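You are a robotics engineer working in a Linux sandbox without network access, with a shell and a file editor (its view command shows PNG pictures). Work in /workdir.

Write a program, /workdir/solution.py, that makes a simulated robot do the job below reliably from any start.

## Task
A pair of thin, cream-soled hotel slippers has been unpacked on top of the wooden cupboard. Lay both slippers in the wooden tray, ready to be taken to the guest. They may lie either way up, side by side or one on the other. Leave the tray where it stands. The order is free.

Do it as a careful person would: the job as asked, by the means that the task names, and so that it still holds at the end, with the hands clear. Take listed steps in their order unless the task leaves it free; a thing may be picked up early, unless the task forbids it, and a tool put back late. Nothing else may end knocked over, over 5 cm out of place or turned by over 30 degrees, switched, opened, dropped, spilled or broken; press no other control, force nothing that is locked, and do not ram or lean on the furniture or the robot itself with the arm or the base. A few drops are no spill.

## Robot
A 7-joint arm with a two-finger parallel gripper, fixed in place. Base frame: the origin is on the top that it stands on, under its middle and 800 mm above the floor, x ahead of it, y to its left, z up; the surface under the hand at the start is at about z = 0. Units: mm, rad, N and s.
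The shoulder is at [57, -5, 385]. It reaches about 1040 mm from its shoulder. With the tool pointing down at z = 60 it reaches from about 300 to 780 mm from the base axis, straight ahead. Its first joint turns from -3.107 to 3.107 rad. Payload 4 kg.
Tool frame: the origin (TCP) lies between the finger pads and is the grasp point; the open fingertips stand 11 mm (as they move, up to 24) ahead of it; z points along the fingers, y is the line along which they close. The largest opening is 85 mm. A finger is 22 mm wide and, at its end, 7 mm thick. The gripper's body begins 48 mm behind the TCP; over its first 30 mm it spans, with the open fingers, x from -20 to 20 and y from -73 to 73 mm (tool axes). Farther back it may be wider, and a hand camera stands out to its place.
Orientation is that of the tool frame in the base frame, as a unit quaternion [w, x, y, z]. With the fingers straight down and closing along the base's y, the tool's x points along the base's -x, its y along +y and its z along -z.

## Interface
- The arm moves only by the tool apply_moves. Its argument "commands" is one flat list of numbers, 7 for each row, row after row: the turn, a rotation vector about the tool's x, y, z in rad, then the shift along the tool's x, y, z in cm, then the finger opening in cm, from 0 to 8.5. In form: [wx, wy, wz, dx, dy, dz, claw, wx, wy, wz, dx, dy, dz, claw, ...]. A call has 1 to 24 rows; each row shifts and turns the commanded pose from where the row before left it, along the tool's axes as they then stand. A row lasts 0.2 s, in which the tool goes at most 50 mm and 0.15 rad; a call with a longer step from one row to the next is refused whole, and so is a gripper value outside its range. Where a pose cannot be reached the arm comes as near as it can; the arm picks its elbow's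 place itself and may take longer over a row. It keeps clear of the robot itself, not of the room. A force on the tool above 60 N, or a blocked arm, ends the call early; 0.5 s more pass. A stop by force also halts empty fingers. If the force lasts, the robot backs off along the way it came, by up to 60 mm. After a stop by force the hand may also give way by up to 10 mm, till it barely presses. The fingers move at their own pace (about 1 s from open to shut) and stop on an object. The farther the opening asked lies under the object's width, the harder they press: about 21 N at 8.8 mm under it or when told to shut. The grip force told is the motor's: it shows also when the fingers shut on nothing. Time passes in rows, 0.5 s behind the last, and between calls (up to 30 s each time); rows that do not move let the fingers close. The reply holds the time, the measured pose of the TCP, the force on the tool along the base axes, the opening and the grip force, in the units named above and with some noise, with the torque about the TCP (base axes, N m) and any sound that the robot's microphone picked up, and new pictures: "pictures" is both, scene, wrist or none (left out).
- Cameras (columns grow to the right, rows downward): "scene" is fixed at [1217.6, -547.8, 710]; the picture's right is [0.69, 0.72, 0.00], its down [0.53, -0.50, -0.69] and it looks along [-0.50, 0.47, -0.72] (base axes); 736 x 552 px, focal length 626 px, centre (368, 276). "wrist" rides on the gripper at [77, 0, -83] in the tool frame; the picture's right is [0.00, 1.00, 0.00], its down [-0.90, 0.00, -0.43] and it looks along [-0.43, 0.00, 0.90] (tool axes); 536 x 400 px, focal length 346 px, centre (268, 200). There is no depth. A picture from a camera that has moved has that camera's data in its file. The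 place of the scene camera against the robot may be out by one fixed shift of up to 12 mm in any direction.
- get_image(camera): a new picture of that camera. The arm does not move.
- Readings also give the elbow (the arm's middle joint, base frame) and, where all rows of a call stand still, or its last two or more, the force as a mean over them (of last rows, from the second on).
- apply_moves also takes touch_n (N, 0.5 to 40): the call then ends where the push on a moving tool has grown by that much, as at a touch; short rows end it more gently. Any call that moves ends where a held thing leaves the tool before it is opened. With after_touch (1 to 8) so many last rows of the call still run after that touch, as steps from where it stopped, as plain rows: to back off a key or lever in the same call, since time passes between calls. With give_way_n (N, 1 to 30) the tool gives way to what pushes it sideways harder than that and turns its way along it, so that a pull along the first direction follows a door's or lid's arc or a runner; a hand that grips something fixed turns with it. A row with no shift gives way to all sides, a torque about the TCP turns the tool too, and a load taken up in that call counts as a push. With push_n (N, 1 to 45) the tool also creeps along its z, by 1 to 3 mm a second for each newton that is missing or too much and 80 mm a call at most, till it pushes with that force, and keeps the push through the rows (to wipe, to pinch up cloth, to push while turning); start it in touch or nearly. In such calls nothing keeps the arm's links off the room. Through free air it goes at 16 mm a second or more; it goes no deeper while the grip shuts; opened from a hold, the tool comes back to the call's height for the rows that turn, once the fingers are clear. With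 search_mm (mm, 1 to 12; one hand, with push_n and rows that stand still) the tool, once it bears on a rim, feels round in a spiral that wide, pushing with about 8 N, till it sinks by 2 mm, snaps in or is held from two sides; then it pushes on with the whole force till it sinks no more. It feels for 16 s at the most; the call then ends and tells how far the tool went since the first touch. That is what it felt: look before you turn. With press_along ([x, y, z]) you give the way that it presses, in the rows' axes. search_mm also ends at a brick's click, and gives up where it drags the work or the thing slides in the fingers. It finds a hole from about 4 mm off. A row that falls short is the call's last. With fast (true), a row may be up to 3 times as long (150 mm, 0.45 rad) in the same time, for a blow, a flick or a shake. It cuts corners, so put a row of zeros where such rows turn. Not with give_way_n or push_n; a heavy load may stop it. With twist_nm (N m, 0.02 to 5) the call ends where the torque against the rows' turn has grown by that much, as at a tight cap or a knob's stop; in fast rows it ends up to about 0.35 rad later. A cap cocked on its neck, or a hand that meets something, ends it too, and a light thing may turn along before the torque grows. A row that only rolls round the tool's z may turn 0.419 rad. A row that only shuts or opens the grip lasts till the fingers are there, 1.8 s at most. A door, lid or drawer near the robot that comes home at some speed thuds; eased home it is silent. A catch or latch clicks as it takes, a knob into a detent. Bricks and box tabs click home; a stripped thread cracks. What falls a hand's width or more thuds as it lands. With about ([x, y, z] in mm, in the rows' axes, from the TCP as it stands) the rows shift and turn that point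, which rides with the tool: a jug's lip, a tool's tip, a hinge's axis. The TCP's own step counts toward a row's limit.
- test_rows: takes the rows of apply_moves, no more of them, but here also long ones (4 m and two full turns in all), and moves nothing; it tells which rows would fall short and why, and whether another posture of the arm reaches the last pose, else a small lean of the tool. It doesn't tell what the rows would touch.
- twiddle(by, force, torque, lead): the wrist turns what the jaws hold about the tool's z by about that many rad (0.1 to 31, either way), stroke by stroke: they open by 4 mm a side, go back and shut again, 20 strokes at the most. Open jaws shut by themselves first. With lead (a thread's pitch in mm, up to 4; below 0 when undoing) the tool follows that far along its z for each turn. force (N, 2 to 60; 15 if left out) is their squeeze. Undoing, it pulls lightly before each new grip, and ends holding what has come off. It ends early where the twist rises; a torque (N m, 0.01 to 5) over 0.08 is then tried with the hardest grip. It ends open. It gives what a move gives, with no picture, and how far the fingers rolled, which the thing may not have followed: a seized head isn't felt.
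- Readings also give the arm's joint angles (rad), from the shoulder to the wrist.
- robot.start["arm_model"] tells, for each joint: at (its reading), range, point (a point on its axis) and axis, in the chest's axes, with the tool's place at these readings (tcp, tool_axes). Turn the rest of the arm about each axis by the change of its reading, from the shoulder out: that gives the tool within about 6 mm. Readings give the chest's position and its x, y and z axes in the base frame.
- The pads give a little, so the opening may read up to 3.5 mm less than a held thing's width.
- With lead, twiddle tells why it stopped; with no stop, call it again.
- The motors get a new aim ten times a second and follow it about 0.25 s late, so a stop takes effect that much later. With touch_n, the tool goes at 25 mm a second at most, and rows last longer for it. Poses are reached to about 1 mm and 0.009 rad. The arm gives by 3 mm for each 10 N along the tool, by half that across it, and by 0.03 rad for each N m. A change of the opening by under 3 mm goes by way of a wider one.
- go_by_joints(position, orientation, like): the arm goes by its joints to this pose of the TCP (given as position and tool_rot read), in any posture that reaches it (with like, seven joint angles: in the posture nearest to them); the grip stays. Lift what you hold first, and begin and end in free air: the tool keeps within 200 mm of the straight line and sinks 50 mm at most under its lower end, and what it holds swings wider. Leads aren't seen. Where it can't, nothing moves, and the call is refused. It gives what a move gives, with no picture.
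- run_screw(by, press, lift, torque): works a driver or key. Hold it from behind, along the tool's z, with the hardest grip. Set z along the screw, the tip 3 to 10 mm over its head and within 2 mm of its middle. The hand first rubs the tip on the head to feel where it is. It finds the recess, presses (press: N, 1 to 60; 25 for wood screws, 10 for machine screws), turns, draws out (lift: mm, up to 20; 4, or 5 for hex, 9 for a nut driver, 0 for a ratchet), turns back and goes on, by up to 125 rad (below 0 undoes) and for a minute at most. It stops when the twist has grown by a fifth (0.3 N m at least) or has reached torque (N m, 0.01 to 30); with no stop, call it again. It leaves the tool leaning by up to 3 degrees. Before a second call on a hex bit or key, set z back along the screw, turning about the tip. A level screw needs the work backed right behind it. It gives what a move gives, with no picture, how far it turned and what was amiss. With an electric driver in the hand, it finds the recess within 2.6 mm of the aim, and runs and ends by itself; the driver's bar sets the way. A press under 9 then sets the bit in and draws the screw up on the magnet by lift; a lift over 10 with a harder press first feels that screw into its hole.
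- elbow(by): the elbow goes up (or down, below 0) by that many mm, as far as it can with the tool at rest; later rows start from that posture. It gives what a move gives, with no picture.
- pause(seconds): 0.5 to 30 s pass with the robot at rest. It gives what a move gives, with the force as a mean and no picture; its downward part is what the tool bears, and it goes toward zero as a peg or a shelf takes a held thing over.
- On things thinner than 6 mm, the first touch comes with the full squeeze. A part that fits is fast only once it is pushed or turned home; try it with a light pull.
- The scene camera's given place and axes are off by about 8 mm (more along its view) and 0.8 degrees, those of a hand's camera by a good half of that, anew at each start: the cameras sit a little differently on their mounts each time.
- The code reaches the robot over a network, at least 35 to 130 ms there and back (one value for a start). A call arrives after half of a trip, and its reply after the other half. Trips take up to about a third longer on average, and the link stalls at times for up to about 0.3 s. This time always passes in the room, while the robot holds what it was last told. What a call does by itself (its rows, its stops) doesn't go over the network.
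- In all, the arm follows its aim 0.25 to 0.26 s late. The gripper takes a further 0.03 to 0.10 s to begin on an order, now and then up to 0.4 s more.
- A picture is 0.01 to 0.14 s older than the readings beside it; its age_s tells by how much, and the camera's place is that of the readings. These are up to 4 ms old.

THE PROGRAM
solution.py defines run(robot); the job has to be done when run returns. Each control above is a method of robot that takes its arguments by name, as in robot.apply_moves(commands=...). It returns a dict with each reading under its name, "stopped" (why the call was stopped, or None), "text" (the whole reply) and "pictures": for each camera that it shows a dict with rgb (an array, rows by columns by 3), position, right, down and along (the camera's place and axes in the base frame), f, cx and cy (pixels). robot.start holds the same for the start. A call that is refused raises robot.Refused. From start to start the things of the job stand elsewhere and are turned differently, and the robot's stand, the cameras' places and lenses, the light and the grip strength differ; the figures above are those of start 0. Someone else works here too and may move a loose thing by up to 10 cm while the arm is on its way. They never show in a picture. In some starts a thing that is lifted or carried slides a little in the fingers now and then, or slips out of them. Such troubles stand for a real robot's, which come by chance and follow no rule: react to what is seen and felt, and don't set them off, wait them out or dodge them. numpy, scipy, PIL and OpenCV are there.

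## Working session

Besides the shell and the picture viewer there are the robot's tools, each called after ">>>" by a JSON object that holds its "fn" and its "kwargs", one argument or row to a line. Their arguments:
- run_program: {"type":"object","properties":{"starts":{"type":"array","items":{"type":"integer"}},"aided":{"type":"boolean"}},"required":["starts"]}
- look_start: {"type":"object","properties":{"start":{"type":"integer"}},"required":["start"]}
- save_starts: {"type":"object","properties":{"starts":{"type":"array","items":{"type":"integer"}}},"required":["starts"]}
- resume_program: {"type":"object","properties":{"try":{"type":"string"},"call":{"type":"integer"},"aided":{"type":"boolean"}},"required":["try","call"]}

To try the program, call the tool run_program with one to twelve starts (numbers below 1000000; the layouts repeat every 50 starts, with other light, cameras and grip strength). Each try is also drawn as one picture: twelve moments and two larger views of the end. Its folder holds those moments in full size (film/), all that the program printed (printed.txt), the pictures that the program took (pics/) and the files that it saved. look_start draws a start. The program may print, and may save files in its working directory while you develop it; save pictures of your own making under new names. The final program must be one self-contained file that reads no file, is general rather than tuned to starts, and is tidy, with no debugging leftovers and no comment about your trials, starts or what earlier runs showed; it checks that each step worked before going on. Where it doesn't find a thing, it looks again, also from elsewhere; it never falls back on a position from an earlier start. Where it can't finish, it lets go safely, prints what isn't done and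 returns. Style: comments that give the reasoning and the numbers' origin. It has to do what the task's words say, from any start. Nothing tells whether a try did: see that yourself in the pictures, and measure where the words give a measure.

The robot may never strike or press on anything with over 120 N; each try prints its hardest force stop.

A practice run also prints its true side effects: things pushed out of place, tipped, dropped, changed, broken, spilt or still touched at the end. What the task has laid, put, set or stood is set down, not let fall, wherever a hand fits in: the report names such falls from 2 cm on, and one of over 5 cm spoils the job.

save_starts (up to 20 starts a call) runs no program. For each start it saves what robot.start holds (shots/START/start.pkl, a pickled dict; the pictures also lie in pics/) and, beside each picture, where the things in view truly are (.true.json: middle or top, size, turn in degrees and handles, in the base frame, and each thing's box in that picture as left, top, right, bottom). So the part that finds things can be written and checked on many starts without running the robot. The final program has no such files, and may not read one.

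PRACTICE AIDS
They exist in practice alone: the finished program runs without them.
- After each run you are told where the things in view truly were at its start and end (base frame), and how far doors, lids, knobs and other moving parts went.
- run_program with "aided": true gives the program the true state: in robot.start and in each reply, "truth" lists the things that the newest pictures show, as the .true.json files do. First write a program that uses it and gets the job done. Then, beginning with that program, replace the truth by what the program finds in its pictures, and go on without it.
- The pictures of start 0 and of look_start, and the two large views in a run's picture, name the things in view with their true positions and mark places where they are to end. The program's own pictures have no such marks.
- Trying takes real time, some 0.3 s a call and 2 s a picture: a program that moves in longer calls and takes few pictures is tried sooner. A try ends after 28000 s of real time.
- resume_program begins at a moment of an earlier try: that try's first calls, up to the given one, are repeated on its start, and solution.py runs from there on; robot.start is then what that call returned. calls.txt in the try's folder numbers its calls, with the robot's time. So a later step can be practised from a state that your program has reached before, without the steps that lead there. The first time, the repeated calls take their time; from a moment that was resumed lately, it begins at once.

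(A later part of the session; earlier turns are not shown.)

```bash
cd /workdir && ls && wc -l src/*.py && cat src/p1.py src/p2.py
```

```text
dev
m0.png
m1.png
pics
runs
shots
solution.py
src
start0
tp0.txt
tp1.txt
   28 src/dbg.py
  129 src/p1.py
  293 src/p2.py
  342 src/p3.py
  102 src/p4.py
  376 src/p5.py
 1270 total
"""Lay two hotel slippers in the wooden tray, and leave the tray where it stands.

The program looks, does one thing and looks again, until no slipper is left outside the tray:
  * A slipper is picked up across its heel, the only part that fits between the fingers.
  * One whose heel the hand can't get at is first slid round under two fingertips.
  * One that the tray stands on is first inched out, since a plain pull drags the tray along.

Units are mm, rad and N in the base frame. A thing's "lie" is (x, y, heading); a slipper heads
toward its toe. A hand "pose" is (x, y, z, heading of the camera's side, lean x, lean y), where
the lean is the level direction that the fingers point to, times their angle from straight down.
"""
import functools
import itertools

import cv2
import numpy as np
from scipy import ndimage
from scipy.spatial.transform import Rotation

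# Slipper, measured in pictures from above: the sole's width against the distance from the toe.
SOLE_FROM_TOE = np.array([0, 2, 5, 15, 25, 35, 45, 60, 85, 115, 154, 194, 217, 234, 244, 254, 264, 272, 276, 277])
SOLE_WIDTH = np.array([0, 29, 45, 73.5, 90, 101, 108, 113, 113, 109, 98, 88.7, 85.3, 84, 81.6, 74.7, 61, 41, 20, 0])
HALF_LENGTH = 138.5
THICKNESS = 10.5

# Tray, measured likewise: half sizes, and the heights of its floor, sides and handles.
TRAY_OUT = np.array([210.0, 140.0])
TRAY_IN = np.array([194.0, 124.0])
FLOOR, RIM, HANDLE = 9.0, 45.0, 62.0

# The robot's stand: a round foot, and over it a plate under which a slipper fits.
FOOT_RADIUS = 110.0
PLATE_LOW, PLATE_HIGH = np.array([-115.0, -127.0, 68.0]), np.array([117.0, 224.0, 102.0])
COLUMN_RADIUS = 48.0

# The arm, from its model: the shoulder, and the lengths on to the elbow, the wrist and the TCP.
SHOULDER = np.array([60.0, 0.0, 385.0])
UPPER_ARM, FOREARM, WRIST_BACK = 421.0, 314.0, 309.5


# ---------------------------------------------------------------- plane geometry

def first(items):
    return items[0]


def wrap(angle):
    return (angle + np.pi) % (2 * np.pi) - np.pi


def unit(angle):
    return np.stack([np.cos(angle), np.sin(angle)], -1)


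def heading(vector):
    return np.arctan2(vector[..., 1], vector[..., 0])


def length(vector):
    return np.sqrt(np.einsum("...i,...i", vector, vector))


def turned(points, angle):
    c, s = np.cos(angle), np.sin(angle)
    return np.stack([c * points[..., 0] - s * points[..., 1], s * points[..., 0] + c * points[..., 1]], -1)


def laid(shape, lie):
    """A shape's points, shape (n, 2), for each lie in an array of lies."""
    return turned(shape, lie[..., None, 2]) + lie[..., None, :2]


def seen_from(lie, points):
    return turned(points[..., :2] - lie[:2], -lie[2])


def at_height(points, z):
    return np.concatenate([points, np.broadcast_to(z, points.shape[:-1])[..., None]], -1)


def grid(*axes):
    return np.array(list(itertools.product(*axes)), float)


def spaced(corners, step):
    """Points about `step` apart round a closed polygon."""
    ring = np.vstack([corners, corners[:1]])
    along = np.r_[0, np.cumsum(length(np.diff(ring, axis=0)))]
    stations = np.linspace(0, along[-1], int(along[-1] / step), endpoint=False)
    return np.stack([np.interp(stations, along, column) for column in ring.T], -1)


def box_gap(points, half):
    """Distance from a box about the origin, below zero inside it."""
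    over = np.abs(points) - half
    return length(np.maximum(over, 0)) + np.minimum(functools.reduce(np.maximum, np.moveaxis(over, -1, 0)), 0)


def tray_gap(tray, points, half=TRAY_OUT):
    return box_gap(seen_from(tray, points), half)


def rim_height(across):
    """The end walls rise from the corners to a level handle, 110 mm wide."""
    return np.interp(np.abs(across), [55, 128], [HANDLE, RIM])


def plate_gap(points):
    """Distance from the stand's plate, in the plane or in space as the points are given."""
    n = points.shape[-1]
    return box_gap(points - (PLATE_LOW + PLATE_HIGH)[:n] / 2, (PLATE_HIGH - PLATE_LOW)[:n] / 2)


HALF_SOLE = np.c_[HALF_LENGTH - SOLE_FROM_TOE, SOLE_WIDTH / 2]
SOLE = np.vstack([HALF_SOLE, HALF_SOLE[-2:0:-1] * [1, -1]])
OUTLINE = spaced(SOLE, 14)
SOLE_GAPS = np.array([[-cv2.pointPolygonTest(np.float32(SOLE), (x, y), True) for y in range(0, 151, 3)]
                      for x in range(-240, 241, 3)])
CORNERS = np.array([[1, 1], [-1, 1], [-1, -1], [1, -1]])
TRAY_BODY = np.array([[x * TRAY_OUT[0], y * across, z] for x, y in CORNERS
                      for across, z in ((TRAY_OUT[1], 0), (TRAY_OUT[1], RIM), (55, HANDLE))])


def sole_gap(lie, points):
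    """Distance from a slipper's outline, below zero on the sole."""
    local = seen_from(lie, points)
    return ndimage.map_coordinates(SOLE_GAPS, [(local[..., 0] + 240) / 3, np.abs(local[..., 1]) / 3],
                                   order=1, mode="nearest")


# ---------------------------------------------------------------- seeing

def tool_axes(reply):
    w, x, y, z = reply["tool_rot"]
    return Rotation.from_quat([x, y, z, w]).as_matrix()


class View:
    """One picture, sorted into materials by colour, and the means to lay shapes over it."""

    def __init__(self, reply, camera, shift=(0, 0, 0), white=None):
        picture = reply["pictures"][camera]
        self.axes = np.array([picture[key] for key in ("right", "down", "along")], float)
        self.eye = np.array(picture["position"], float) + np.array(shift) @ self.axes
        self.focal = picture["f"]
        self.centre = np.array([picture["cx"], picture["cy"]]) - 0.5
        self.rgb = cv2.GaussianBlur(np.float32(picture["rgb"]), (0, 0), 0.9)
        self.tcp, self.tool = np.array(reply["position"], float), tool_axes(reply)
        self.blind = self.covered(grid(*zip(PLATE_LOW, PLATE_HIGH)), 3)
        ring = unit(np.linspace(0, 2 * np.pi, 16))
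        for points, top in ((ring * FOOT_RADIUS, 40), (ring * COLUMN_RADIUS + SHOULDER[:2], 250)):
            self.blind |= self.covered(np.vstack([at_height(points, 0), at_height(points, top)]), 3)
        if camera == "wrist":
            self.hide_fingers(reply["finger_gap"])
        self.sort_colours(white)

    def hide_fingers(self, gap):
        tip = tip_ahead(gap)
        for side in (1, -1):
            pad = grid((-11, 11), (gap / 2, gap / 2 + 7), (tip,))
            links = grid((-14, 16), (gap / 2 - 1, gap / 2 + 19), (tip - 30,))
            root = grid((-20, 22), (25, 76), (-48,))
            for part in (np.vstack([pad, links]), np.vstack([links, root])):
                self.blind |= self.covered(self.tcp + (part * [1, side, 1]) @ self.tool.T, 4)

    def sort_colours(self, white):
        """Ratios of the channels don't change with the light; the pale things give the camera's cast.

        Against the pale things, (log G/R, log B/G) measures about (-.40, -.10) on the cupboard,
        (-.27, -.35) on the tray and (-.14, -.50) on the carpet. Shade and grain draw the last two
        out along a slope of 0.28, and sheen draws the first along one of 0.6 or more.
        """
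        log = np.log(self.rgb + 2)
        a, b = log[..., 1] - log[..., 0], log[..., 2] - log[..., 1]
        if white is None:
            pale = (a > -0.17) & (b > -0.33) & ~self.blind
            pale &= self.rgb[..., 1] > np.median(self.rgb[..., 1])
            white = (np.median(a[pale]), np.median(b[pale])) if pale.sum() > 500 else (-0.02, -0.16)
        self.white = white
        a, b = a - white[0], b - white[1]
        self.cupboard = (a - 0.6 * b < -0.19) & (a < -0.2) & ~self.blind
        self.wood = (a - 0.6 * b >= -0.19) & (a - 0.28 * b < -0.11) & (b < -0.17) & ~self.blind
        self.pale = (a > -0.14) & (b > -0.22) & ~self.blind
        # The sole is the brightest thing near its edge, which sets it off from its grey side.
        blue = self.rgb[..., 2]
        dull = np.median(blue[self.cupboard | self.wood]) if (self.cupboard | self.wood).any() else 0
        self.cream = self.pale & (blue > 0.68 * cv2.dilate(blue, np.ones((9, 9)))) & (blue > 1.35 * dull)

    def project(self, points):
        local = (points - self.eye) @ self.axes.T
        return self.centre + self.focal * local[..., :2] / np.maximum(local[..., 2:], 10)

    def covered(self, points, grow=0):
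        """The pixels within the convex hull of these points."""
        mask = np.zeros(self.rgb.shape[:2], np.uint8)
        ahead = points[(points - self.eye) @ self.axes[2] > 10]
        if len(ahead) > 2:
            hull = cv2.convexHull(np.int32(np.round(self.project(ahead))))
            cv2.fillConvexPoly(mask, hull, 1)
            if grow:
                cv2.polylines(mask, [hull], True, 1, 2 * grow)
        return mask > 0

    def sample(self, image, points):
        """An image's values where these points show; zero for those out of view."""
        pixels = self.project(points)
        return ndimage.map_coordinates(np.float32(image), [pixels[..., 1], pixels[..., 0]], order=1)

    def scorer(self, evidence):
        """A function that sums the evidence inside outlines, as an integral along their edges."""
        rows = np.cumsum(np.pad(cv2.GaussianBlur(np.float32(evidence), (0, 0), 1.5), ((2, 2), (1, 0))), 1)

        def score(outlines):
            here = self.project(outlines)
            there = np.roll(here, -1, -2)
            middle, rise = (here + there) / 2, (there - here)[..., 1]
            sums = ndimage.map_coordinates(rows, [middle[..., 1] + 2, middle[..., 0] + 0.5], order=1, mode="nearest")
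            return (sums * rise).sum(-1) * np.sign((middle[..., 0] * rise).sum(-1))

        return score


def camera_shift(views):
    """How far the wrist camera sits from its given place, told by where the open finger pads show."""
    # The edges of a pad that face the camera, as pairs of ends in the tool frame.
    edges = np.array([[(10.7, 44.2, -25), (10.7, 44.2, 5)], [(10.7, 49.5, -25), (10.7, 49.5, 5)],
                      [(10.7, 44.7, -25.8), (10.7, 49, -25.8)], [(8.9, 44.2, 10.7), (8.9, 49, 10.7)],
                      [(6, 42.5, 11), (-6, 42.5, 11)], [(-10.6, 42.5, -10), (-10.6, 42.5, 5)]])
    pad = np.linspace(edges[:, 0], edges[:, 1], 8, axis=1)
    pads = np.vstack([pad, pad * [1, -1, 1]])

    def contrast(view, shifts):
        points = view.tcp + pads @ view.tool.T
        along = view.project(points[:, -1]) - view.project(points[:, 0])
        across = turned(along / length(along)[:, None], np.pi / 2)[:, None]
        pixels = view.project(points - (shifts @ view.axes)[:, None, None])
        sides = [cv2.remap(np.sqrt(view.rgb), np.float32(pixels + side * across).reshape(len(shifts), -1, 2), None,
                           cv2.INTER_LINEAR, borderMode=cv2.BORDER_REPLICATE) for side in (1, -1)]
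        return np.sqrt(length(sides[0] - sides[1])).sum(-1)

    # The mount is out by some 3 mm across the view and 5 along it; the search spans four times that.
    best = np.zeros(3)
    for count, step in ((12, [1, 1, 1.8]), (5, [0.2, 0.2, 0.3])):
        shifts = best + grid(*[np.arange(-count, count + 1)] * 3) * step
        best = shifts[np.argmax(sum(contrast(view, shifts) for view in views))]
    return best


def climb(score, start, steps):
    """Pattern search for the best score near a start; a step of zero holds that figure fixed."""
    moves = grid(*[(0, -step, step) if step else (0,) for step in steps])
    best, size = np.array(start, float), 1.0
    for _ in range(80):
        pick = np.argmax(score(best + size * moves))
        best = best + size * moves[pick]
        size /= 2 if pick == 0 else 1
        if size < 0.04:
            break
    return best


class Cupboard:
    """The cupboard's top as a strip that the robot stands on, with the room's wall along one side."""

    CELL = 4.0

    def __init__(self, views, toward):
        points = grid(*[np.arange(-1100, 1101, 8)] * 2)
        points = points[(points @ unit(toward) > 0) & (length(points) < 1100)]
        ground = at_height(points, 0)
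        # Things cover much of the top, so other colours count only a little against it.
        top = sum(v.sample(1.0 * v.cupboard - 0.1 * ~(v.cupboard | v.blind), ground) for v in views)
        pale = sum(v.sample(v.pale, ground) for v in views)
        found = []
        for angle in toward + np.radians(np.arange(-45, 45, 0.5)):
            lanes = np.int32((points @ unit(angle + np.pi / 2) + 1200) / 4)
            profile = np.bincount(lanes, top, 600)
            right, left = np.cumsum(profile[299::-1]), np.cumsum(profile[300:])
            found.append((right.max() + left.max(), angle, -4.0 * (right.argmax() + 1), 4.0 * (left.argmax() + 1)))
        _, self.angle, self.right, self.left = max(found)
        self.along, self.across = unit(self.angle), unit(self.angle + np.pi / 2)
        offset = points @ self.across
        self.wall_side = 1 if pale[offset > self.left].sum() >= pale[offset < self.right].sum() else -1
        self.middle = (self.left + self.right) / 2
        x, y = np.meshgrid(np.arange(-40, 1400, self.CELL), self.middle + np.arange(-400, 400, self.CELL))
        self.map = turned(np.stack([x, y], -1), self.angle)

    def edge_gap(self, points):
        """How far within the nearer of the top's long edges."""
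        return (self.left - self.right) / 2 - np.abs(points[..., :2] @ self.across - self.middle)

    def wall_gap(self, points):
        """How far short of the top's back edge; the wall stands some 15 mm behind that."""
        return (self.left - self.right) / 2 - self.wall_side * (points[..., :2] @ self.across - self.middle)

    def spot(self, distance):
        """A point on the top's middle line."""
        return self.along * distance + self.across * self.middle

    def wall_pixels(self, view):
        rows, columns = np.indices(view.blind.shape)
        rays = at_height((np.stack([columns, rows], -1) - view.centre) / view.focal, 1) @ view.axes
        return self.wall_gap(view.eye + rays * view.eye[2] / np.maximum(-rays[..., 2:], 0.01)) < 0

    def short_of_end(self, views):
        """Which of the map's columns lie before the last in which 30 mm of the top shows: beyond it is pale wall."""
        top = self.mapped(views, [view.cupboard for view in views], 0) * (self.edge_gap(self.map) > 0)
        return np.maximum.accumulate(top.sum(0)[::-1])[::-1] > 30 / self.CELL

    def search(self, evidence, shape, angles):
        """The lie of a shape that holds the most evidence on the map, and that evidence in mm2."""
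        half = int(length(shape).max() / self.CELL) + 2
        found = []
        for angle in angles:
            stencil = np.zeros((2 * half + 1,) * 2, np.float32)
            cv2.fillPoly(stencil, [np.int32((turned(shape, angle) / self.CELL + half) * 16)], 1, shift=4)
            sums = cv2.filter2D(np.float32(evidence), -1, stencil, borderType=cv2.BORDER_CONSTANT)
            cell = np.unravel_index(np.argmax(sums), sums.shape)
            found.append((sums[cell] * self.CELL ** 2, *self.map[cell], angle + self.angle))
        area, *lie = max(found)
        return np.array(lie), area

    def mapped(self, views, images, z):
        """The pictures' evidence seen from above at one height, as a mean over those that show it."""
        maps = np.array([view.sample(image, at_height(self.map, z)) for view, image in zip(views, images)])
        return maps.sum(0) / np.maximum((np.abs(maps) > 0.1).sum(0), 1)


def tray_body(lie, lift=0.0):
    return at_height(laid(TRAY_BODY[:, :2], lie), TRAY_BODY[:, 2] + lift)


def tray_evidence(view):
    """Pale things tell little: a slipper may lie in the tray as well as beside it."""
    return np.select([view.blind, view.wood, view.pale], [0, 1, -0.3], -1)


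def fit_tray(views, lie, lift=0.0, steps=(4, 4, 0.02)):
    """Fit the tray's silhouette to its colour in all the pictures at once."""
    scorers = [view.scorer(tray_evidence(view)) for view in views]
    for _ in range(2):
        hulls = [cv2.convexHull(np.float32(view.project(tray_body(lie, lift))), returnPoints=False) for view in views]
        edges = [spaced(TRAY_BODY[hull.ravel()], 2) for hull in hulls]
        # The pull toward the start settles only what the pictures leave open.
        lie = climb(lambda lies: sum(score(at_height(laid(edge[:, :2], lies), edge[:, 2] + lift))
                                     for score, edge in zip(scorers, edges)) - 2 * length(lies - lie) ** 2, lie, steps)
    return lie


def find_tray(cupboard, views):
    """The tray's lie, if an eighth of it shows."""
    evidence = cupboard.mapped(views, [tray_evidence(view) for view in views], RIM)
    lie, area = cupboard.search(evidence, CORNERS * TRAY_OUT, np.radians(np.arange(0, 180, 4)))
    return fit_tray(views, lie) if area > TRAY_OUT.prod() / 2 else None


def slipper_evidence(cupboard, view, tray, within=False):
    """Cream against all else, on the cupboard or within the tray; nothing where the view is blocked."""
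    if within:
        hidden = ~view.covered(tray_body(tray))
    else:
        hidden = view.covered(tray_body(tray), 2) | view.wood | cupboard.wall_pixels(view)
    return np.select([view.blind | hidden, view.cream], [0.0, 1.0], -1.0)


def sole_at(shape, states):
    """Points of a sole in space. A state is a lie, the height of the middle and the slope toward the toe."""
    level = shape * np.stack([np.cos(states[..., 4:]), np.ones_like(states[..., 4:])], -1)
    return at_height(laid(level, states), states[..., 3:4] + shape[:, 0] * np.sin(states[..., 4:]))


def fit_slipper(views, images, starts, steps):
    """The state near one of the starts in which a sole holds the most evidence."""
    scorers = [view.scorer(image) for view, image in zip(views, images)]
    edge = spaced(SOLE, 1.5)

    def score(states):
        return sum(scorer(sole_at(edge, states)) for scorer in scorers)

    states = np.array([climb(score, start, steps) for start in starts])
    return states[np.argmax(score(states))]


def without(views, images, state):
    """The evidence with one slipper's share taken out: another may lie under it."""
    return [cv2.fillPoly(np.array(image), [np.int32(view.project(sole_at(SOLE, state)) * 16)], 0, shift=4)
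            for view, image in zip(views, images)]


def find_slippers(cupboard, views, tray, within):
    """The lies of up to two slippers that lie flat, each with at least a fifth (5000 mm2) showing."""
    z = THICKNESS + (FLOOR if within else 0)
    images = [slipper_evidence(cupboard, view, tray, within) for view in views]
    found, rest, steps = [], images, (3, 3, 0.03, 0, 0)
    on_top = within or cupboard.short_of_end(views)
    while len(found) < 2:
        lie, area = cupboard.search(cupboard.mapped(views, rest, z) * on_top, SOLE, np.radians(np.arange(0, 360, 6)))
        if area < 5000:
            break
        # Heel and toe differ only by a taper, so both ways round are tried.
        found.append(fit_slipper(views, rest, [np.r_[lie + [0, 0, turn], z, 0] for turn in (0, np.pi)], steps))
        rest = without(views, rest, found[-1])
    if len(found) == 2:
        for i in (0, 1):
            found[i] = fit_slipper(views, without(views, images, found[1 - i]), [found[i]], steps)
    return [state[:3] for state in found]


def fit_held(view, grip, toward):
    """The state of a slipper that hangs by its heel from this point. It may have swung down between the pads."""
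    slope, behind = grid(np.radians(np.arange(-80, 31, 2)), np.arange(90, 131, 3)).T
    middles = grip + behind[:, None] * at_height(np.cos(slope)[:, None] * unit(toward), np.sin(slope))
    states = np.c_[middles[:, :2], np.full(len(slope), toward), middles[:, 2], slope]
    # There may be pale things behind it, so what is not pale counts for more.
    score = view.scorer(np.select([view.blind, view.pale], [0, 1], -2))
    return states[np.argmax(score(sole_at(spaced(SOLE, 1.5), states)))]


def tip_ahead(gap):
    """The fingertips swing forward as they shut: 11 mm ahead of the TCP when open, 24 when shut."""
    return np.interp(gap, [0, 40, 75, 85], [24, 21, 14.5, 11])
```

```bash
cd /workdir && cat src/p3.py src/p4.py
```

```text
# ---------------------------------------------------------------- the hand and its reach

OPEN, TIPS = 85.0, 40.0         # openings: round a heel, and with both fingertips on a sole
SQUEEZE = 65.0                  # presses a heel with 20 to 26 N; with less it swings down, with 35 N it buckles
HEEL_HOLD = -101.0              # the fingers' place along a slipper, where it has just become 85 mm wide
WEDGE = 22.0                    # they come down this much nearer the heel's end, where it is narrower
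HOVER, CLEAR, CARRY = 100.0, 135.0, 180.0   # heights: over the tray, over the stand, and with a toe hanging 70 mm down
# Leaning toward the heel brings a heel close to the base within reach, and still holds well.
HOLDS = list(itertools.product(np.radians([0, -8, -15, -22, -28]), (0.0, np.pi)))
STROKE = 22.0                   # how far one pull takes a slipper that the tray stands on


def rotation(pose):
    """The tool's axes for a pose, or for each in an array of poses."""
    flat = pose.reshape(-1, 6)
    lean = Rotation.from_rotvec(flat[:, [5, 4, 3]] * [1, -1, 0]).as_matrix()
    turn = Rotation.from_rotvec(flat[:, 3:4] * [0, 0, 1]).as_matrix()
    return (lean @ turn * [1, -1, -1]).reshape(pose.shape[:-1] + (3, 3))


def bearing(points):
    return heading(points[..., :2] - SHOULDER[:2])


def to_wrist(pose):
    return pose[..., :3] - WRIST_BACK * rotation(pose)[..., 2] - SHOULDER


def stretch(pose):
    """From the shoulder to the wrist; the elbow's range allows 244 to 735 mm."""
    return length(to_wrist(pose))


def elbow_spot(pose):
    """Where the elbow is, seen from above, if it stays on top. Close to the base it stands out beyond the wrist."""
    wrist = to_wrist(pose)
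    span = length(wrist)
    bend = np.arccos(np.clip((UPPER_ARM ** 2 + span ** 2 - FOREARM ** 2) / (2 * UPPER_ARM * span), -1, 1))
    return SHOULDER[:2] + UPPER_ARM * np.cos(bend + np.arcsin(wrist[..., 2] / span))[..., None] * unit(heading(wrist))


def in_reach(pose):
    return np.abs(stretch(pose) - 484) < 231


def leaned_into_reach(poses):
    """The poses with as little lean toward or away from the base added as brings them within reach."""
    poses = np.array(poses, float)
    for _ in range(30):
        distance = stretch(poses)
        step = 1.0 * (distance > 712) - (distance < 256)
        if not step.any():
            break
        poses[..., 4:] += np.radians(1.5) * step[..., None] * unit(bearing(poses))
    return poses


def raised(pose, z):
    return np.r_[pose[:2], max(pose[2], z), pose[3:]]


def moved(pose, shift=(0, 0), up=0.0):
    return pose + np.r_[shift, up, 0, 0, 0]


def on_tips(spot, turn, lean, gap, z):
    """The pose with the middle of the fingertips over a spot and their lowest corner at height z."""
    pose = np.concatenate([at_height(spot, 0), np.asarray(turn)[..., None], lean], -1)
    axes = rotation(pose)
    pose[..., :3] -= tip_ahead(gap) * axes[..., 2]
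    pose[..., 2] += z + np.abs(axes[..., 2, :2]) @ [10, gap / 2 + 5]
    return pose


def hand_points(gap):
    """Points on the fingers, body, wrist and cameras in the tool frame, from the data and from pictures."""
    tip, knuckle = tip_ahead(gap), 52 + gap / 4
    parts = [grid((-x, 0, x), (-outer, -inner, inner, outer), (z,)) for z, x, inner, outer in
             np.linspace((tip, 11, gap / 2, gap / 2 + 7), (-30, 15, gap / 2, knuckle - 8), 5)]
    parts.append(grid((-20, 0, 20), np.linspace(-knuckle, knuckle, 9), (-48, -78)))
    parts += [at_height(46 * unit(np.arange(8) * np.pi / 4), z) for z in (-85, -150, -230, -310)]
    parts.append(grid((55, 70, 85, 100), (-18, 18), (-66, -102)))
    parts.append(grid((82,), (-46, 0, 46), (-115, -160)))
    parts.append(grid((-58,), (-25, 0, 25), (-70, -115)))
    return np.vstack(parts)


HANDS = {gap: hand_points(gap) for gap in (OPEN, TIPS)}


def hand_at(pose, gap):
    return pose[..., None, :3] + HANDS[gap] @ np.swapaxes(rotation(pose), -1, -2)


def wall_room(cupboard, pose, points):
    """The hand's and the elbow's distance from the room's wall, less margins: the elbow is 90 mm thick and may stray."""
    return np.minimum(cupboard.wall_gap(points).min(-1) - 5, cupboard.wall_gap(elbow_spot(pose)) - 70)


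def off_the_wall(cupboard, poses):
    """The poses within reach, and shifted as far as it takes to pass the room's wall."""
    poses = leaned_into_reach(poses)
    lack = np.maximum(8 - wall_room(cupboard, poses, hand_at(poses, OPEN)), 0)
    poses[..., :2] -= lack[..., None] * cupboard.wall_side * cupboard.across
    return leaned_into_reach(poses)


def finger_spots(pose, gap):
    """The corners of both fingertips, seen from above."""
    corners = grid((-11, 11), (-gap / 2 - 7, -gap / 2, gap / 2, gap / 2 + 7), (tip_ahead(gap),))
    return (pose[..., None, :3] + corners @ np.swapaxes(rotation(pose), -1, -2))[..., :2]


# ---------------------------------------------------------------- planning

class Layout:
    """Where things are, and what the hand can do among them."""

    def __init__(self, cupboard, tray, outside, inside):
        self.cupboard, self.tray, self.outside, self.inside = cupboard, tray, outside, inside
        self.tray_lift = THICKNESS if any(self.under_tray(lie) > 0 for lie in outside) else 0.0
        self.known_places = {}

    def under_tray(self, lie):
        """How deep a slipper reaches under the tray; below zero, its distance from the tray."""
        corners = sole_gap(lie, laid(CORNERS * TRAY_OUT, self.tray)).min()
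        return -min(tray_gap(self.tray, laid(OUTLINE, lie)).min(), corners)

    def others(self, lie):
        return [other for other in self.outside if other is not lie]

    def tray_room(self, points):
        local = seen_from(self.tray, points)
        beside = np.abs(box_gap(local, (TRAY_OUT + TRAY_IN) / 2)) - 8
        top = np.where(np.abs(local[..., 0]) > TRAY_IN[0] - 15, rim_height(local[..., 1]), RIM) + self.tray_lift
        return np.maximum(beside, points[..., 2] - top).min(-1)

    def fixed_room(self, pose, points):
        """The least distance from the stand and the room's wall, less a margin."""
        foot = np.maximum(length(points[..., :2]) - FOOT_RADIUS, points[..., 2] - 45)
        column = length(points[..., :2] - SHOULDER[:2]) - COLUMN_RADIUS - 20
        stand = np.minimum.reduce([foot - 8, column, plate_gap(points) - 12]).min(-1)
        return np.minimum(stand, wall_room(self.cupboard, pose, points))

    def room(self, pose, gap):
        points = hand_at(pose, gap)
        return np.minimum(self.tray_room(points), self.fixed_room(pose, points))

    def wound(self, pose):
        """The pose's heading taken round the way that the last joint can go.

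        Near that joint's limit the arm helps with its elbow, which swings to the side against
        the turn. So the hand turns far only the way that takes the elbow off the room's wall.
        """
        side, pose = self.cupboard.wall_side, pose.copy()
        pose[..., 3] = bearing(pose) + side * (wrap(side * (pose[..., 3] - bearing(pose)) - 0.65) + 0.65)
        return pose

    @staticmethod
    def twist_cost(pose):
        return 25 * np.maximum(np.abs(pose[..., 3] - bearing(pose)) - 2.0, 0)

    def hold_pose(self, lie, hold, z=0.0):
        """The hand round a slipper's heel. A hold is (lean toward the toe, camera's side from the toe)."""
        forward = unit(lie[..., 2])
        lean = np.asarray(hold[0])[..., None] * forward
        return self.wound(on_tips(lie[..., :2] + HEEL_HOLD * forward, lie[..., 2] + hold[1], lean, OPEN, z))

    def place(self, hold, start=None):
        """The best (cost, lie, pose) in which to lay down a slipper held so, or None."""
        if hold not in self.known_places:
            self.known_places[hold] = self.places(hold)
        cost, lies, poses = self.known_places[hold]
        if not len(cost):
            return None
        if start is not None:
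            cost = cost + 5 * np.abs(poses[:, 3] - start[3]) + 0.02 * length(lies[:, :2] - start[:2])
        best = np.argmin(cost)
        return cost[best], lies[best], poses[best]

    def places(self, hold):
        lies = np.c_[laid(IN_TRAY[:, :2], self.tray), IN_TRAY[:, 2] + self.tray[2]]
        level = self.hold_pose(lies, hold, FLOOR)
        lean = leaned_into_reach(level)[:, 4:]
        poses = on_tips(lies[:, :2] + HEEL_HOLD * unit(lies[:, 2]), level[:, 3], lean, OPEN, FLOOR)
        # Leaning for reach tips the slipper, and what is tipped up falls when let go:
        # 25 degrees leave its middle some 25 mm over the floor. It may not be tipped toe down.
        tipped = lean - level[:, 4:]
        toe_up = np.degrees((tipped * unit(lies[:, 2])).sum(-1))
        tipped = np.degrees(length(tipped))
        keep = (tipped < 28) & (toe_up > -4) & (stretch(poses) < 718)
        lies, poses, tipped, margin = lies[keep], poses[keep], tipped[keep], IN_TRAY[keep, 3]
        if not len(lies):
            return [], lies, poses
        # Where the knuckles would meet the rim, the hand stops a little higher.
        higher = np.clip(7 - self.room(poses, OPEN), 0, 8)
        poses[:, 2] += higher
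        room = self.room(poses, OPEN)
        cost = (tipped + 2.5 * np.maximum(tipped - 12, 0) + 1.5 * np.maximum(32 - margin, 0)
                + np.maximum(20 - room, 0) + 2 * higher + self.twist_cost(poses))
        for other in self.inside:
            cost = cost + 25 * (sole_gap(other, laid(OUTLINE * 0.8, lies)) < 0).mean(-1)
        return cost[room > 6], lies[room > 6], poses[room > 6]

    def picks(self, lie, others, spare=0.0):
        """The ways to take up a slipper as it lies and lay it in the tray, as (cost, hold), best first."""
        outline = laid(OUTLINE, lie)
        heel = outline[OUTLINE[:, 0] < -60]
        lanes = laid(grid(np.linspace(HEEL_HOLD - WEDGE - 11, HEEL_HOLD + 11, 4), (-50, 0, 50)), lie)
        if (self.under_tray(lie) > 6 or plate_gap(heel).min() < 4 + spare
                or self.cupboard.edge_gap(lie[:2] + HEEL_HOLD * unit(lie[2])) < spare - 15
                or any(sole_gap(other, lanes).min() < 3 + spare for other in others)):
            return []
        poses = self.hold_pose(np.tile(lie, (len(HOLDS), 1)), np.array(HOLDS).T)
        ways = np.stack([poses] + [moved(poses, -WEDGE * unit(lie[2]), up) for up in (0, 40, 88)], 1)
        usable = (np.abs(stretch(ways) - 484) < 230 - spare).all(-1)
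        usable[usable] = self.room(ways[usable], OPEN).min(-1) > 3 + spare
        found = []
        for hold, pose in itertools.compress(zip(HOLDS, poses), usable):
            place = self.place(hold, pose)
            if place:
                found.append((place[0] + self.twist_cost(pose) - 0.6 * np.degrees(hold[0]), hold))
        return sorted(found)

    def pressing(self, spots, turns, z=THICKNESS):
        """Poses with both fingertips on a sole, leaning about the line between them where reach calls for it."""
        leans = np.radians([0, 5, -5, 10, -10, 15, -15, 20, -20, 25, -25, 30, -30])
        tried = on_tips(np.repeat(spots[:, None], len(leans), 1), np.repeat(turns[:, None], len(leans), 1),
                        leans[:, None] * unit(turns)[:, None], TIPS, z)
        return tried[np.arange(len(spots)), np.argmax(in_reach(tried) & in_reach(tried + [0, 0, 50, 0, 0, 0]), 1)]

    def slipper_room(self, lies):
        """How far slippers that lie so are from the stand's foot and the wall, and from tipping off the edge."""
        outlines = laid(OUTLINE, lies)
        return np.minimum.reduce([length(outlines).min(-1) - FOOT_RADIUS, self.cupboard.wall_gap(outlines).min(-1) + 5,
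                                  self.cupboard.edge_gap(lies) - 45, self.cupboard.edge_gap(outlines).min(-1) + 75])

    def slide_poses(self, lies, others, z=THICKNESS):
        """The best (cost, poses) for two fingertips that take a slipper through these lies, or None."""
        found = []
        for along, turn in itertools.product((0, 40, -40, 85, -85), np.arange(4) * np.pi / 2):
            poses = self.pressing(lies[:, :2] + along * unit(lies[:, 2]), lies[:, 2] + turn, z)
            middle = poses[len(poses) // 2]
            poses[:, 3] += self.wound(middle)[3] - middle[3]
            spots = finger_spots(poses, TIPS)
            if (not in_reach(poses).all() or np.abs(self.wound(poses)[:, 3] - poses[:, 3]).max() > 1
                    or np.abs(np.diff(poses[:, 4:], axis=0)).max() > 0.3 or self.cupboard.edge_gap(spots).min() < 5
                    or any(sole_gap(other, spots[0]).min() < 0 for other in others)
                    or self.room(np.vstack([poses, raised(poses[0], 70), raised(poses[-1], 70)]), TIPS).min() < 5):
                continue
            found.append((0.1 * abs(along) + 60 * length(poses[:, 4:]).max() + self.twist_cost(poses).max(), poses))
        return min(found, key=first, default=None)

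    def slides(self, lie, spare, limit=np.inf):
        """Slides that leave a slipper ready to be picked up, as (cost with the pick, poses), best first."""
        others = self.others(lie)
        changes = np.vstack([grid(np.arange(-150, 211, 30), np.arange(-150, 151, 30), np.arange(-180, 181, 15)),
                             grid(np.arange(-45, 46, 15), np.arange(-45, 46, 15), np.arange(-22.5, 23, 7.5))])
        changes[:, 2] *= np.pi / 180
        changes[:, :2] = turned(changes[:, :2], self.cupboard.angle)
        paths = lie + changes[:, None] * np.linspace(0, 1, 11)[:, None]
        outlines = laid(OUTLINE, paths)
        # On the way it may come no nearer to anything than it is, unless there is room to spare.
        room = np.minimum(self.slipper_room(paths), tray_gap(self.tray, outlines).min(-1))
        keep = (room.min(-1) > min(room[0, 0] - 1, 8)) & (room[:, -1] > 8)
        cost = 15 + 0.1 * length(changes[:, :2]) + 12 * np.abs(changes[:, 2]) + 0.3 * np.maximum(30 - room[:, -1], 0)
        for other in others:
            cost += 3 * np.maximum(-sole_gap(other, outlines[:, 1:]).min(-1), 0).mean(-1)
        least = min((place[0] for place in map(self.place, HOLDS) if place), default=np.inf)
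        found = []
        for index in np.flatnonzero(keep)[np.argsort(cost[keep])][:400]:
            if cost[index] + least >= limit:
                break
            picks = self.picks(paths[index, -1], others, spare)
            if picks and cost[index] + picks[0][0] < limit:
                way = self.slide_poses(paths[index], others)
                if way and cost[index] + picks[0][0] + way[0] < limit:
                    found.insert(0, (cost[index] + picks[0][0] + way[0], way[1]))
                    limit = found[0][0] - 5
        return found

    def pulls(self, lie):
        """Ways to inch a slipper out from under the tray, as (cost, stop, strokes), best first.

        The fingertips press beside the tray's wall and pull; the tray comes along. They lift and
        go back to `stop`, which puts the tray back, while the slipper stays. Each stroke is a
        pair of poses; it may also swing the free end round the held one, past the stand's foot.
        """
        body = laid(np.vstack([OUTLINE * scale for scale in (1, 0.6, 0.2)]), lie)
        depth = tray_gap(self.tray, body)
        pinch = body[depth <= max(depth.min(), 0)].mean(0)
        found = []
        for direction, aside in itertools.product(self.tray[2] + np.radians(np.arange(0, 360, 15)), range(-48, 49, 8)):
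            out = unit(direction)
            if out @ (lie[:2] - pinch) < 0.3 * length(lie[:2] - pinch):
                continue
            spots = pinch + aside * unit(direction + np.pi / 2) + np.arange(160, -10, -1.0)[:, None] * out
            spots = spots[np.abs(tray_gap(self.tray, spots) - 20) < 25]
            if not len(spots):
                continue
            poses = self.wound(self.pressing(spots, np.full(len(spots), direction + np.pi), THICKNESS + 6))
            stop = poses[np.argmax(self.tray_room(hand_at(poses, TIPS)) < 0)]
            spot = finger_spots(stop, TIPS).mean(0)
            # A push that meets the wall askew would slide along it.
            square = (tray_gap(self.tray, spot + out) - tray_gap(self.tray, spot))
            if square < 0.8 or sole_gap(lie, finger_spots(stop, TIPS)).max() > 4:
                continue
            for swing in np.radians([0, 4, -4, 8, -8, 12, -12]):
                option = self.strokes(lie, pinch, spot + 3 * out, stop[3], swing)
                if option:
                    found.append((option[0] + 0.4 * abs(aside) + 60 * (1 - square), stop, option[1]))
        return sorted(found, key=first)

    def strokes(self, lie, pinch, spot, turn, swing):
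        others, pull = self.others(lie), -STROKE * unit(turn)
        poses = self.pressing(np.array([spot, pinch + pull + turned(spot - pinch, swing)]), np.array([turn, turn + swing]))
        spots = finger_spots(poses, TIPS)
        if (not in_reach(poses).all() or self.fixed_room(poses, hand_at(poses, TIPS)).min() < 0
                or self.cupboard.edge_gap(spots).min() < 0 or any(sole_gap(other, spots[0]).min() < 0 for other in others)):
            return None
        cost, usable = self.twist_cost(poses[0]), 0
        for count in range(10):
            if sole_gap(lie, spots[0]).max() <= 4 and usable == count:
                usable += 1
            lie = np.r_[pinch + pull + turned(lie[:2] - pinch, swing), lie[2] + swing]
            cost += 8 + 20 * abs(swing) + 1.5 * max(8 - self.slipper_room(lie), 0) + 6 * (usable <= count)
            cost += sum(0.5 * max(-sole_gap(other, laid(OUTLINE, lie)).min(), 0) for other in others)
            if self.under_tray(lie) < -12:
                return (cost, [poses] * min(usable, 3)) if usable else None
        return None


def lies_in_tray():
    """Lies in the tray's own frame that fit between its walls, each with its margin."""
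    lies = grid(np.arange(-120, 121, 12), np.arange(-60, 61, 10), np.radians(np.arange(0, 360, 7.5)))
    margin = -box_gap(laid(OUTLINE, lies), TRAY_IN).max(-1)
    return np.c_[lies, margin][margin > 11]


IN_TRAY = lies_in_tray()


# ---------------------------------------------------------------- moving

class Setback(Exception):
    """A step did not go as planned; the job goes on from a fresh look."""


class OutOfReach(Setback):
    """A step was given up before anything moved."""


class Arm:
    """Moves the hand through poses and checks that it gets there."""

    def __init__(self, robot):
        self.robot, self.reply, self.opening = robot, robot.start, OPEN
        # The last joint tells which way round the hand is wound.
        self.aim = self.measured(bearing(np.array(self.reply["position"])) + self.reply["joint angles"][6])

    def measured(self, near):
        axes = tool_axes(self.reply)
        sideways = length(axes[:2, 2])
        lean = axes[:2, 2] / max(sideways, 1e-9) * np.arctan2(sideways, -axes[2, 2])
        upright = Rotation.from_rotvec([-lean[1], lean[0], 0]).apply(axes[:, 0])
        return np.r_[self.reply["position"], near + wrap(heading(upright) - near), lean]

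    def take_stock(self):
        """In free air: count on from where the hand is, so that the next move makes up for what it is off."""
        self.aim = self.measured(self.aim[3])

    def steps(self, poses, stride, turn):
        """The poses after each row on the way through these; a pose given twice is a row at rest."""
        result, here = [], self.aim
        for pose in poses:
            change = pose - here
            count = int(max(length(change[:3]) / stride, length(change[3:]) / turn)) + 1
            result += list(np.linspace(here, pose, count + 1)[1:])
            here = pose
        return result

    def rows(self, steps):
        poses = np.array([self.aim, *steps])
        axes = Rotation.from_matrix(rotation(poses))
        back = axes[:-1].inv()
        return np.c_[(back * axes[1:]).as_rotvec(), back.apply(np.diff(poses[:, :3], axis=0)) / 10,
                     np.full(len(steps), self.opening / 10)].ravel().tolist()

    def can(self, poses):
        """Whether the robot finds that it can follow these poses without meeting itself or a limit."""
        steps = self.steps(poses, 400, 0.9)
        return len(steps) > 24 or not self.robot.test_rows(commands=self.rows(steps)).get("would fall short")

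    def go(self, *poses, stride=46.0, turn=0.14, holding=False, **options):
        """Returns whether a touch ended the move early; any other early end is a Setback."""
        steps = self.steps(poses, stride, turn)
        while steps:
            now, steps = steps[:24], steps[24:]
            self.reply = self.robot.apply_moves(commands=self.rows(now), **options)
            before, self.aim = self.aim, now[-1]
            trace_move(self, holding)
            stopped = self.reply["stopped"] or ""
            if stopped or "out of reach" in self.reply["text"]:
                "as much as was" in stopped or trace("   stop:", stopped or self.reply["text"][self.reply["text"].find("out of reach"):][:150])
                self.aim = self.measured((before[3] + now[-1][3]) / 2)
                if "as much as was asked" in stopped:
                    return True
                if "left the tool" not in stopped or holding:
                    raise Setback(stopped or "a pose was out of reach")
                # Fingertips that leave a sole count as losing it. Nothing is amiss: go on from the nearest row.
                nearest = np.argmin([length((step - self.aim) * [1, 1, 1, 100, 100, 100]) for step in now])
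                steps = self.steps([now[min(nearest + 1, len(now) - 1)]], stride, turn) + now[nearest + 2:] + steps
        if holding and not self.holds():
            raise Setback("the slipper slipped out")
        return False

    def grip(self, opening):
        self.opening = opening
        self.reply = self.robot.apply_moves(commands=self.rows([self.aim]))

    def holds(self):
        """Empty fingers reach the opening asked for, and then press with nothing."""
        return self.opening + 2 < self.reply["finger_gap"] and self.reply["grip_force"] > 6

    def straighten(self):
        """Bring the elbow back on top if it has swung aside, where the room's wall may be."""
        if abs(self.reply["joint angles"][2]) > 0.3:
            trace("   elbow before", self.reply["elbow"], elbow_spot(self.aim))
            self.reply = self.robot.elbow(by=150)
            trace("   elbow after", self.reply["elbow"], self.reply["joint angles"][2])
            self.take_stock()


def view_pose(spot, height):
    """The pose that shows a spot from this height, a little above the picture's middle, clear of the fingers."""
    turn = bearing(spot)
    for lean in np.radians(np.arange(0, 50, 2.5)):
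        pose = np.r_[spot + unit(turn) * height * np.tan(np.radians(20.5) - lean), height, turn, lean * unit(turn)]
        pose[:3] -= rotation(pose) @ [77, 0, -83]
        if stretch(pose) < 680:
            break
    return pose
```

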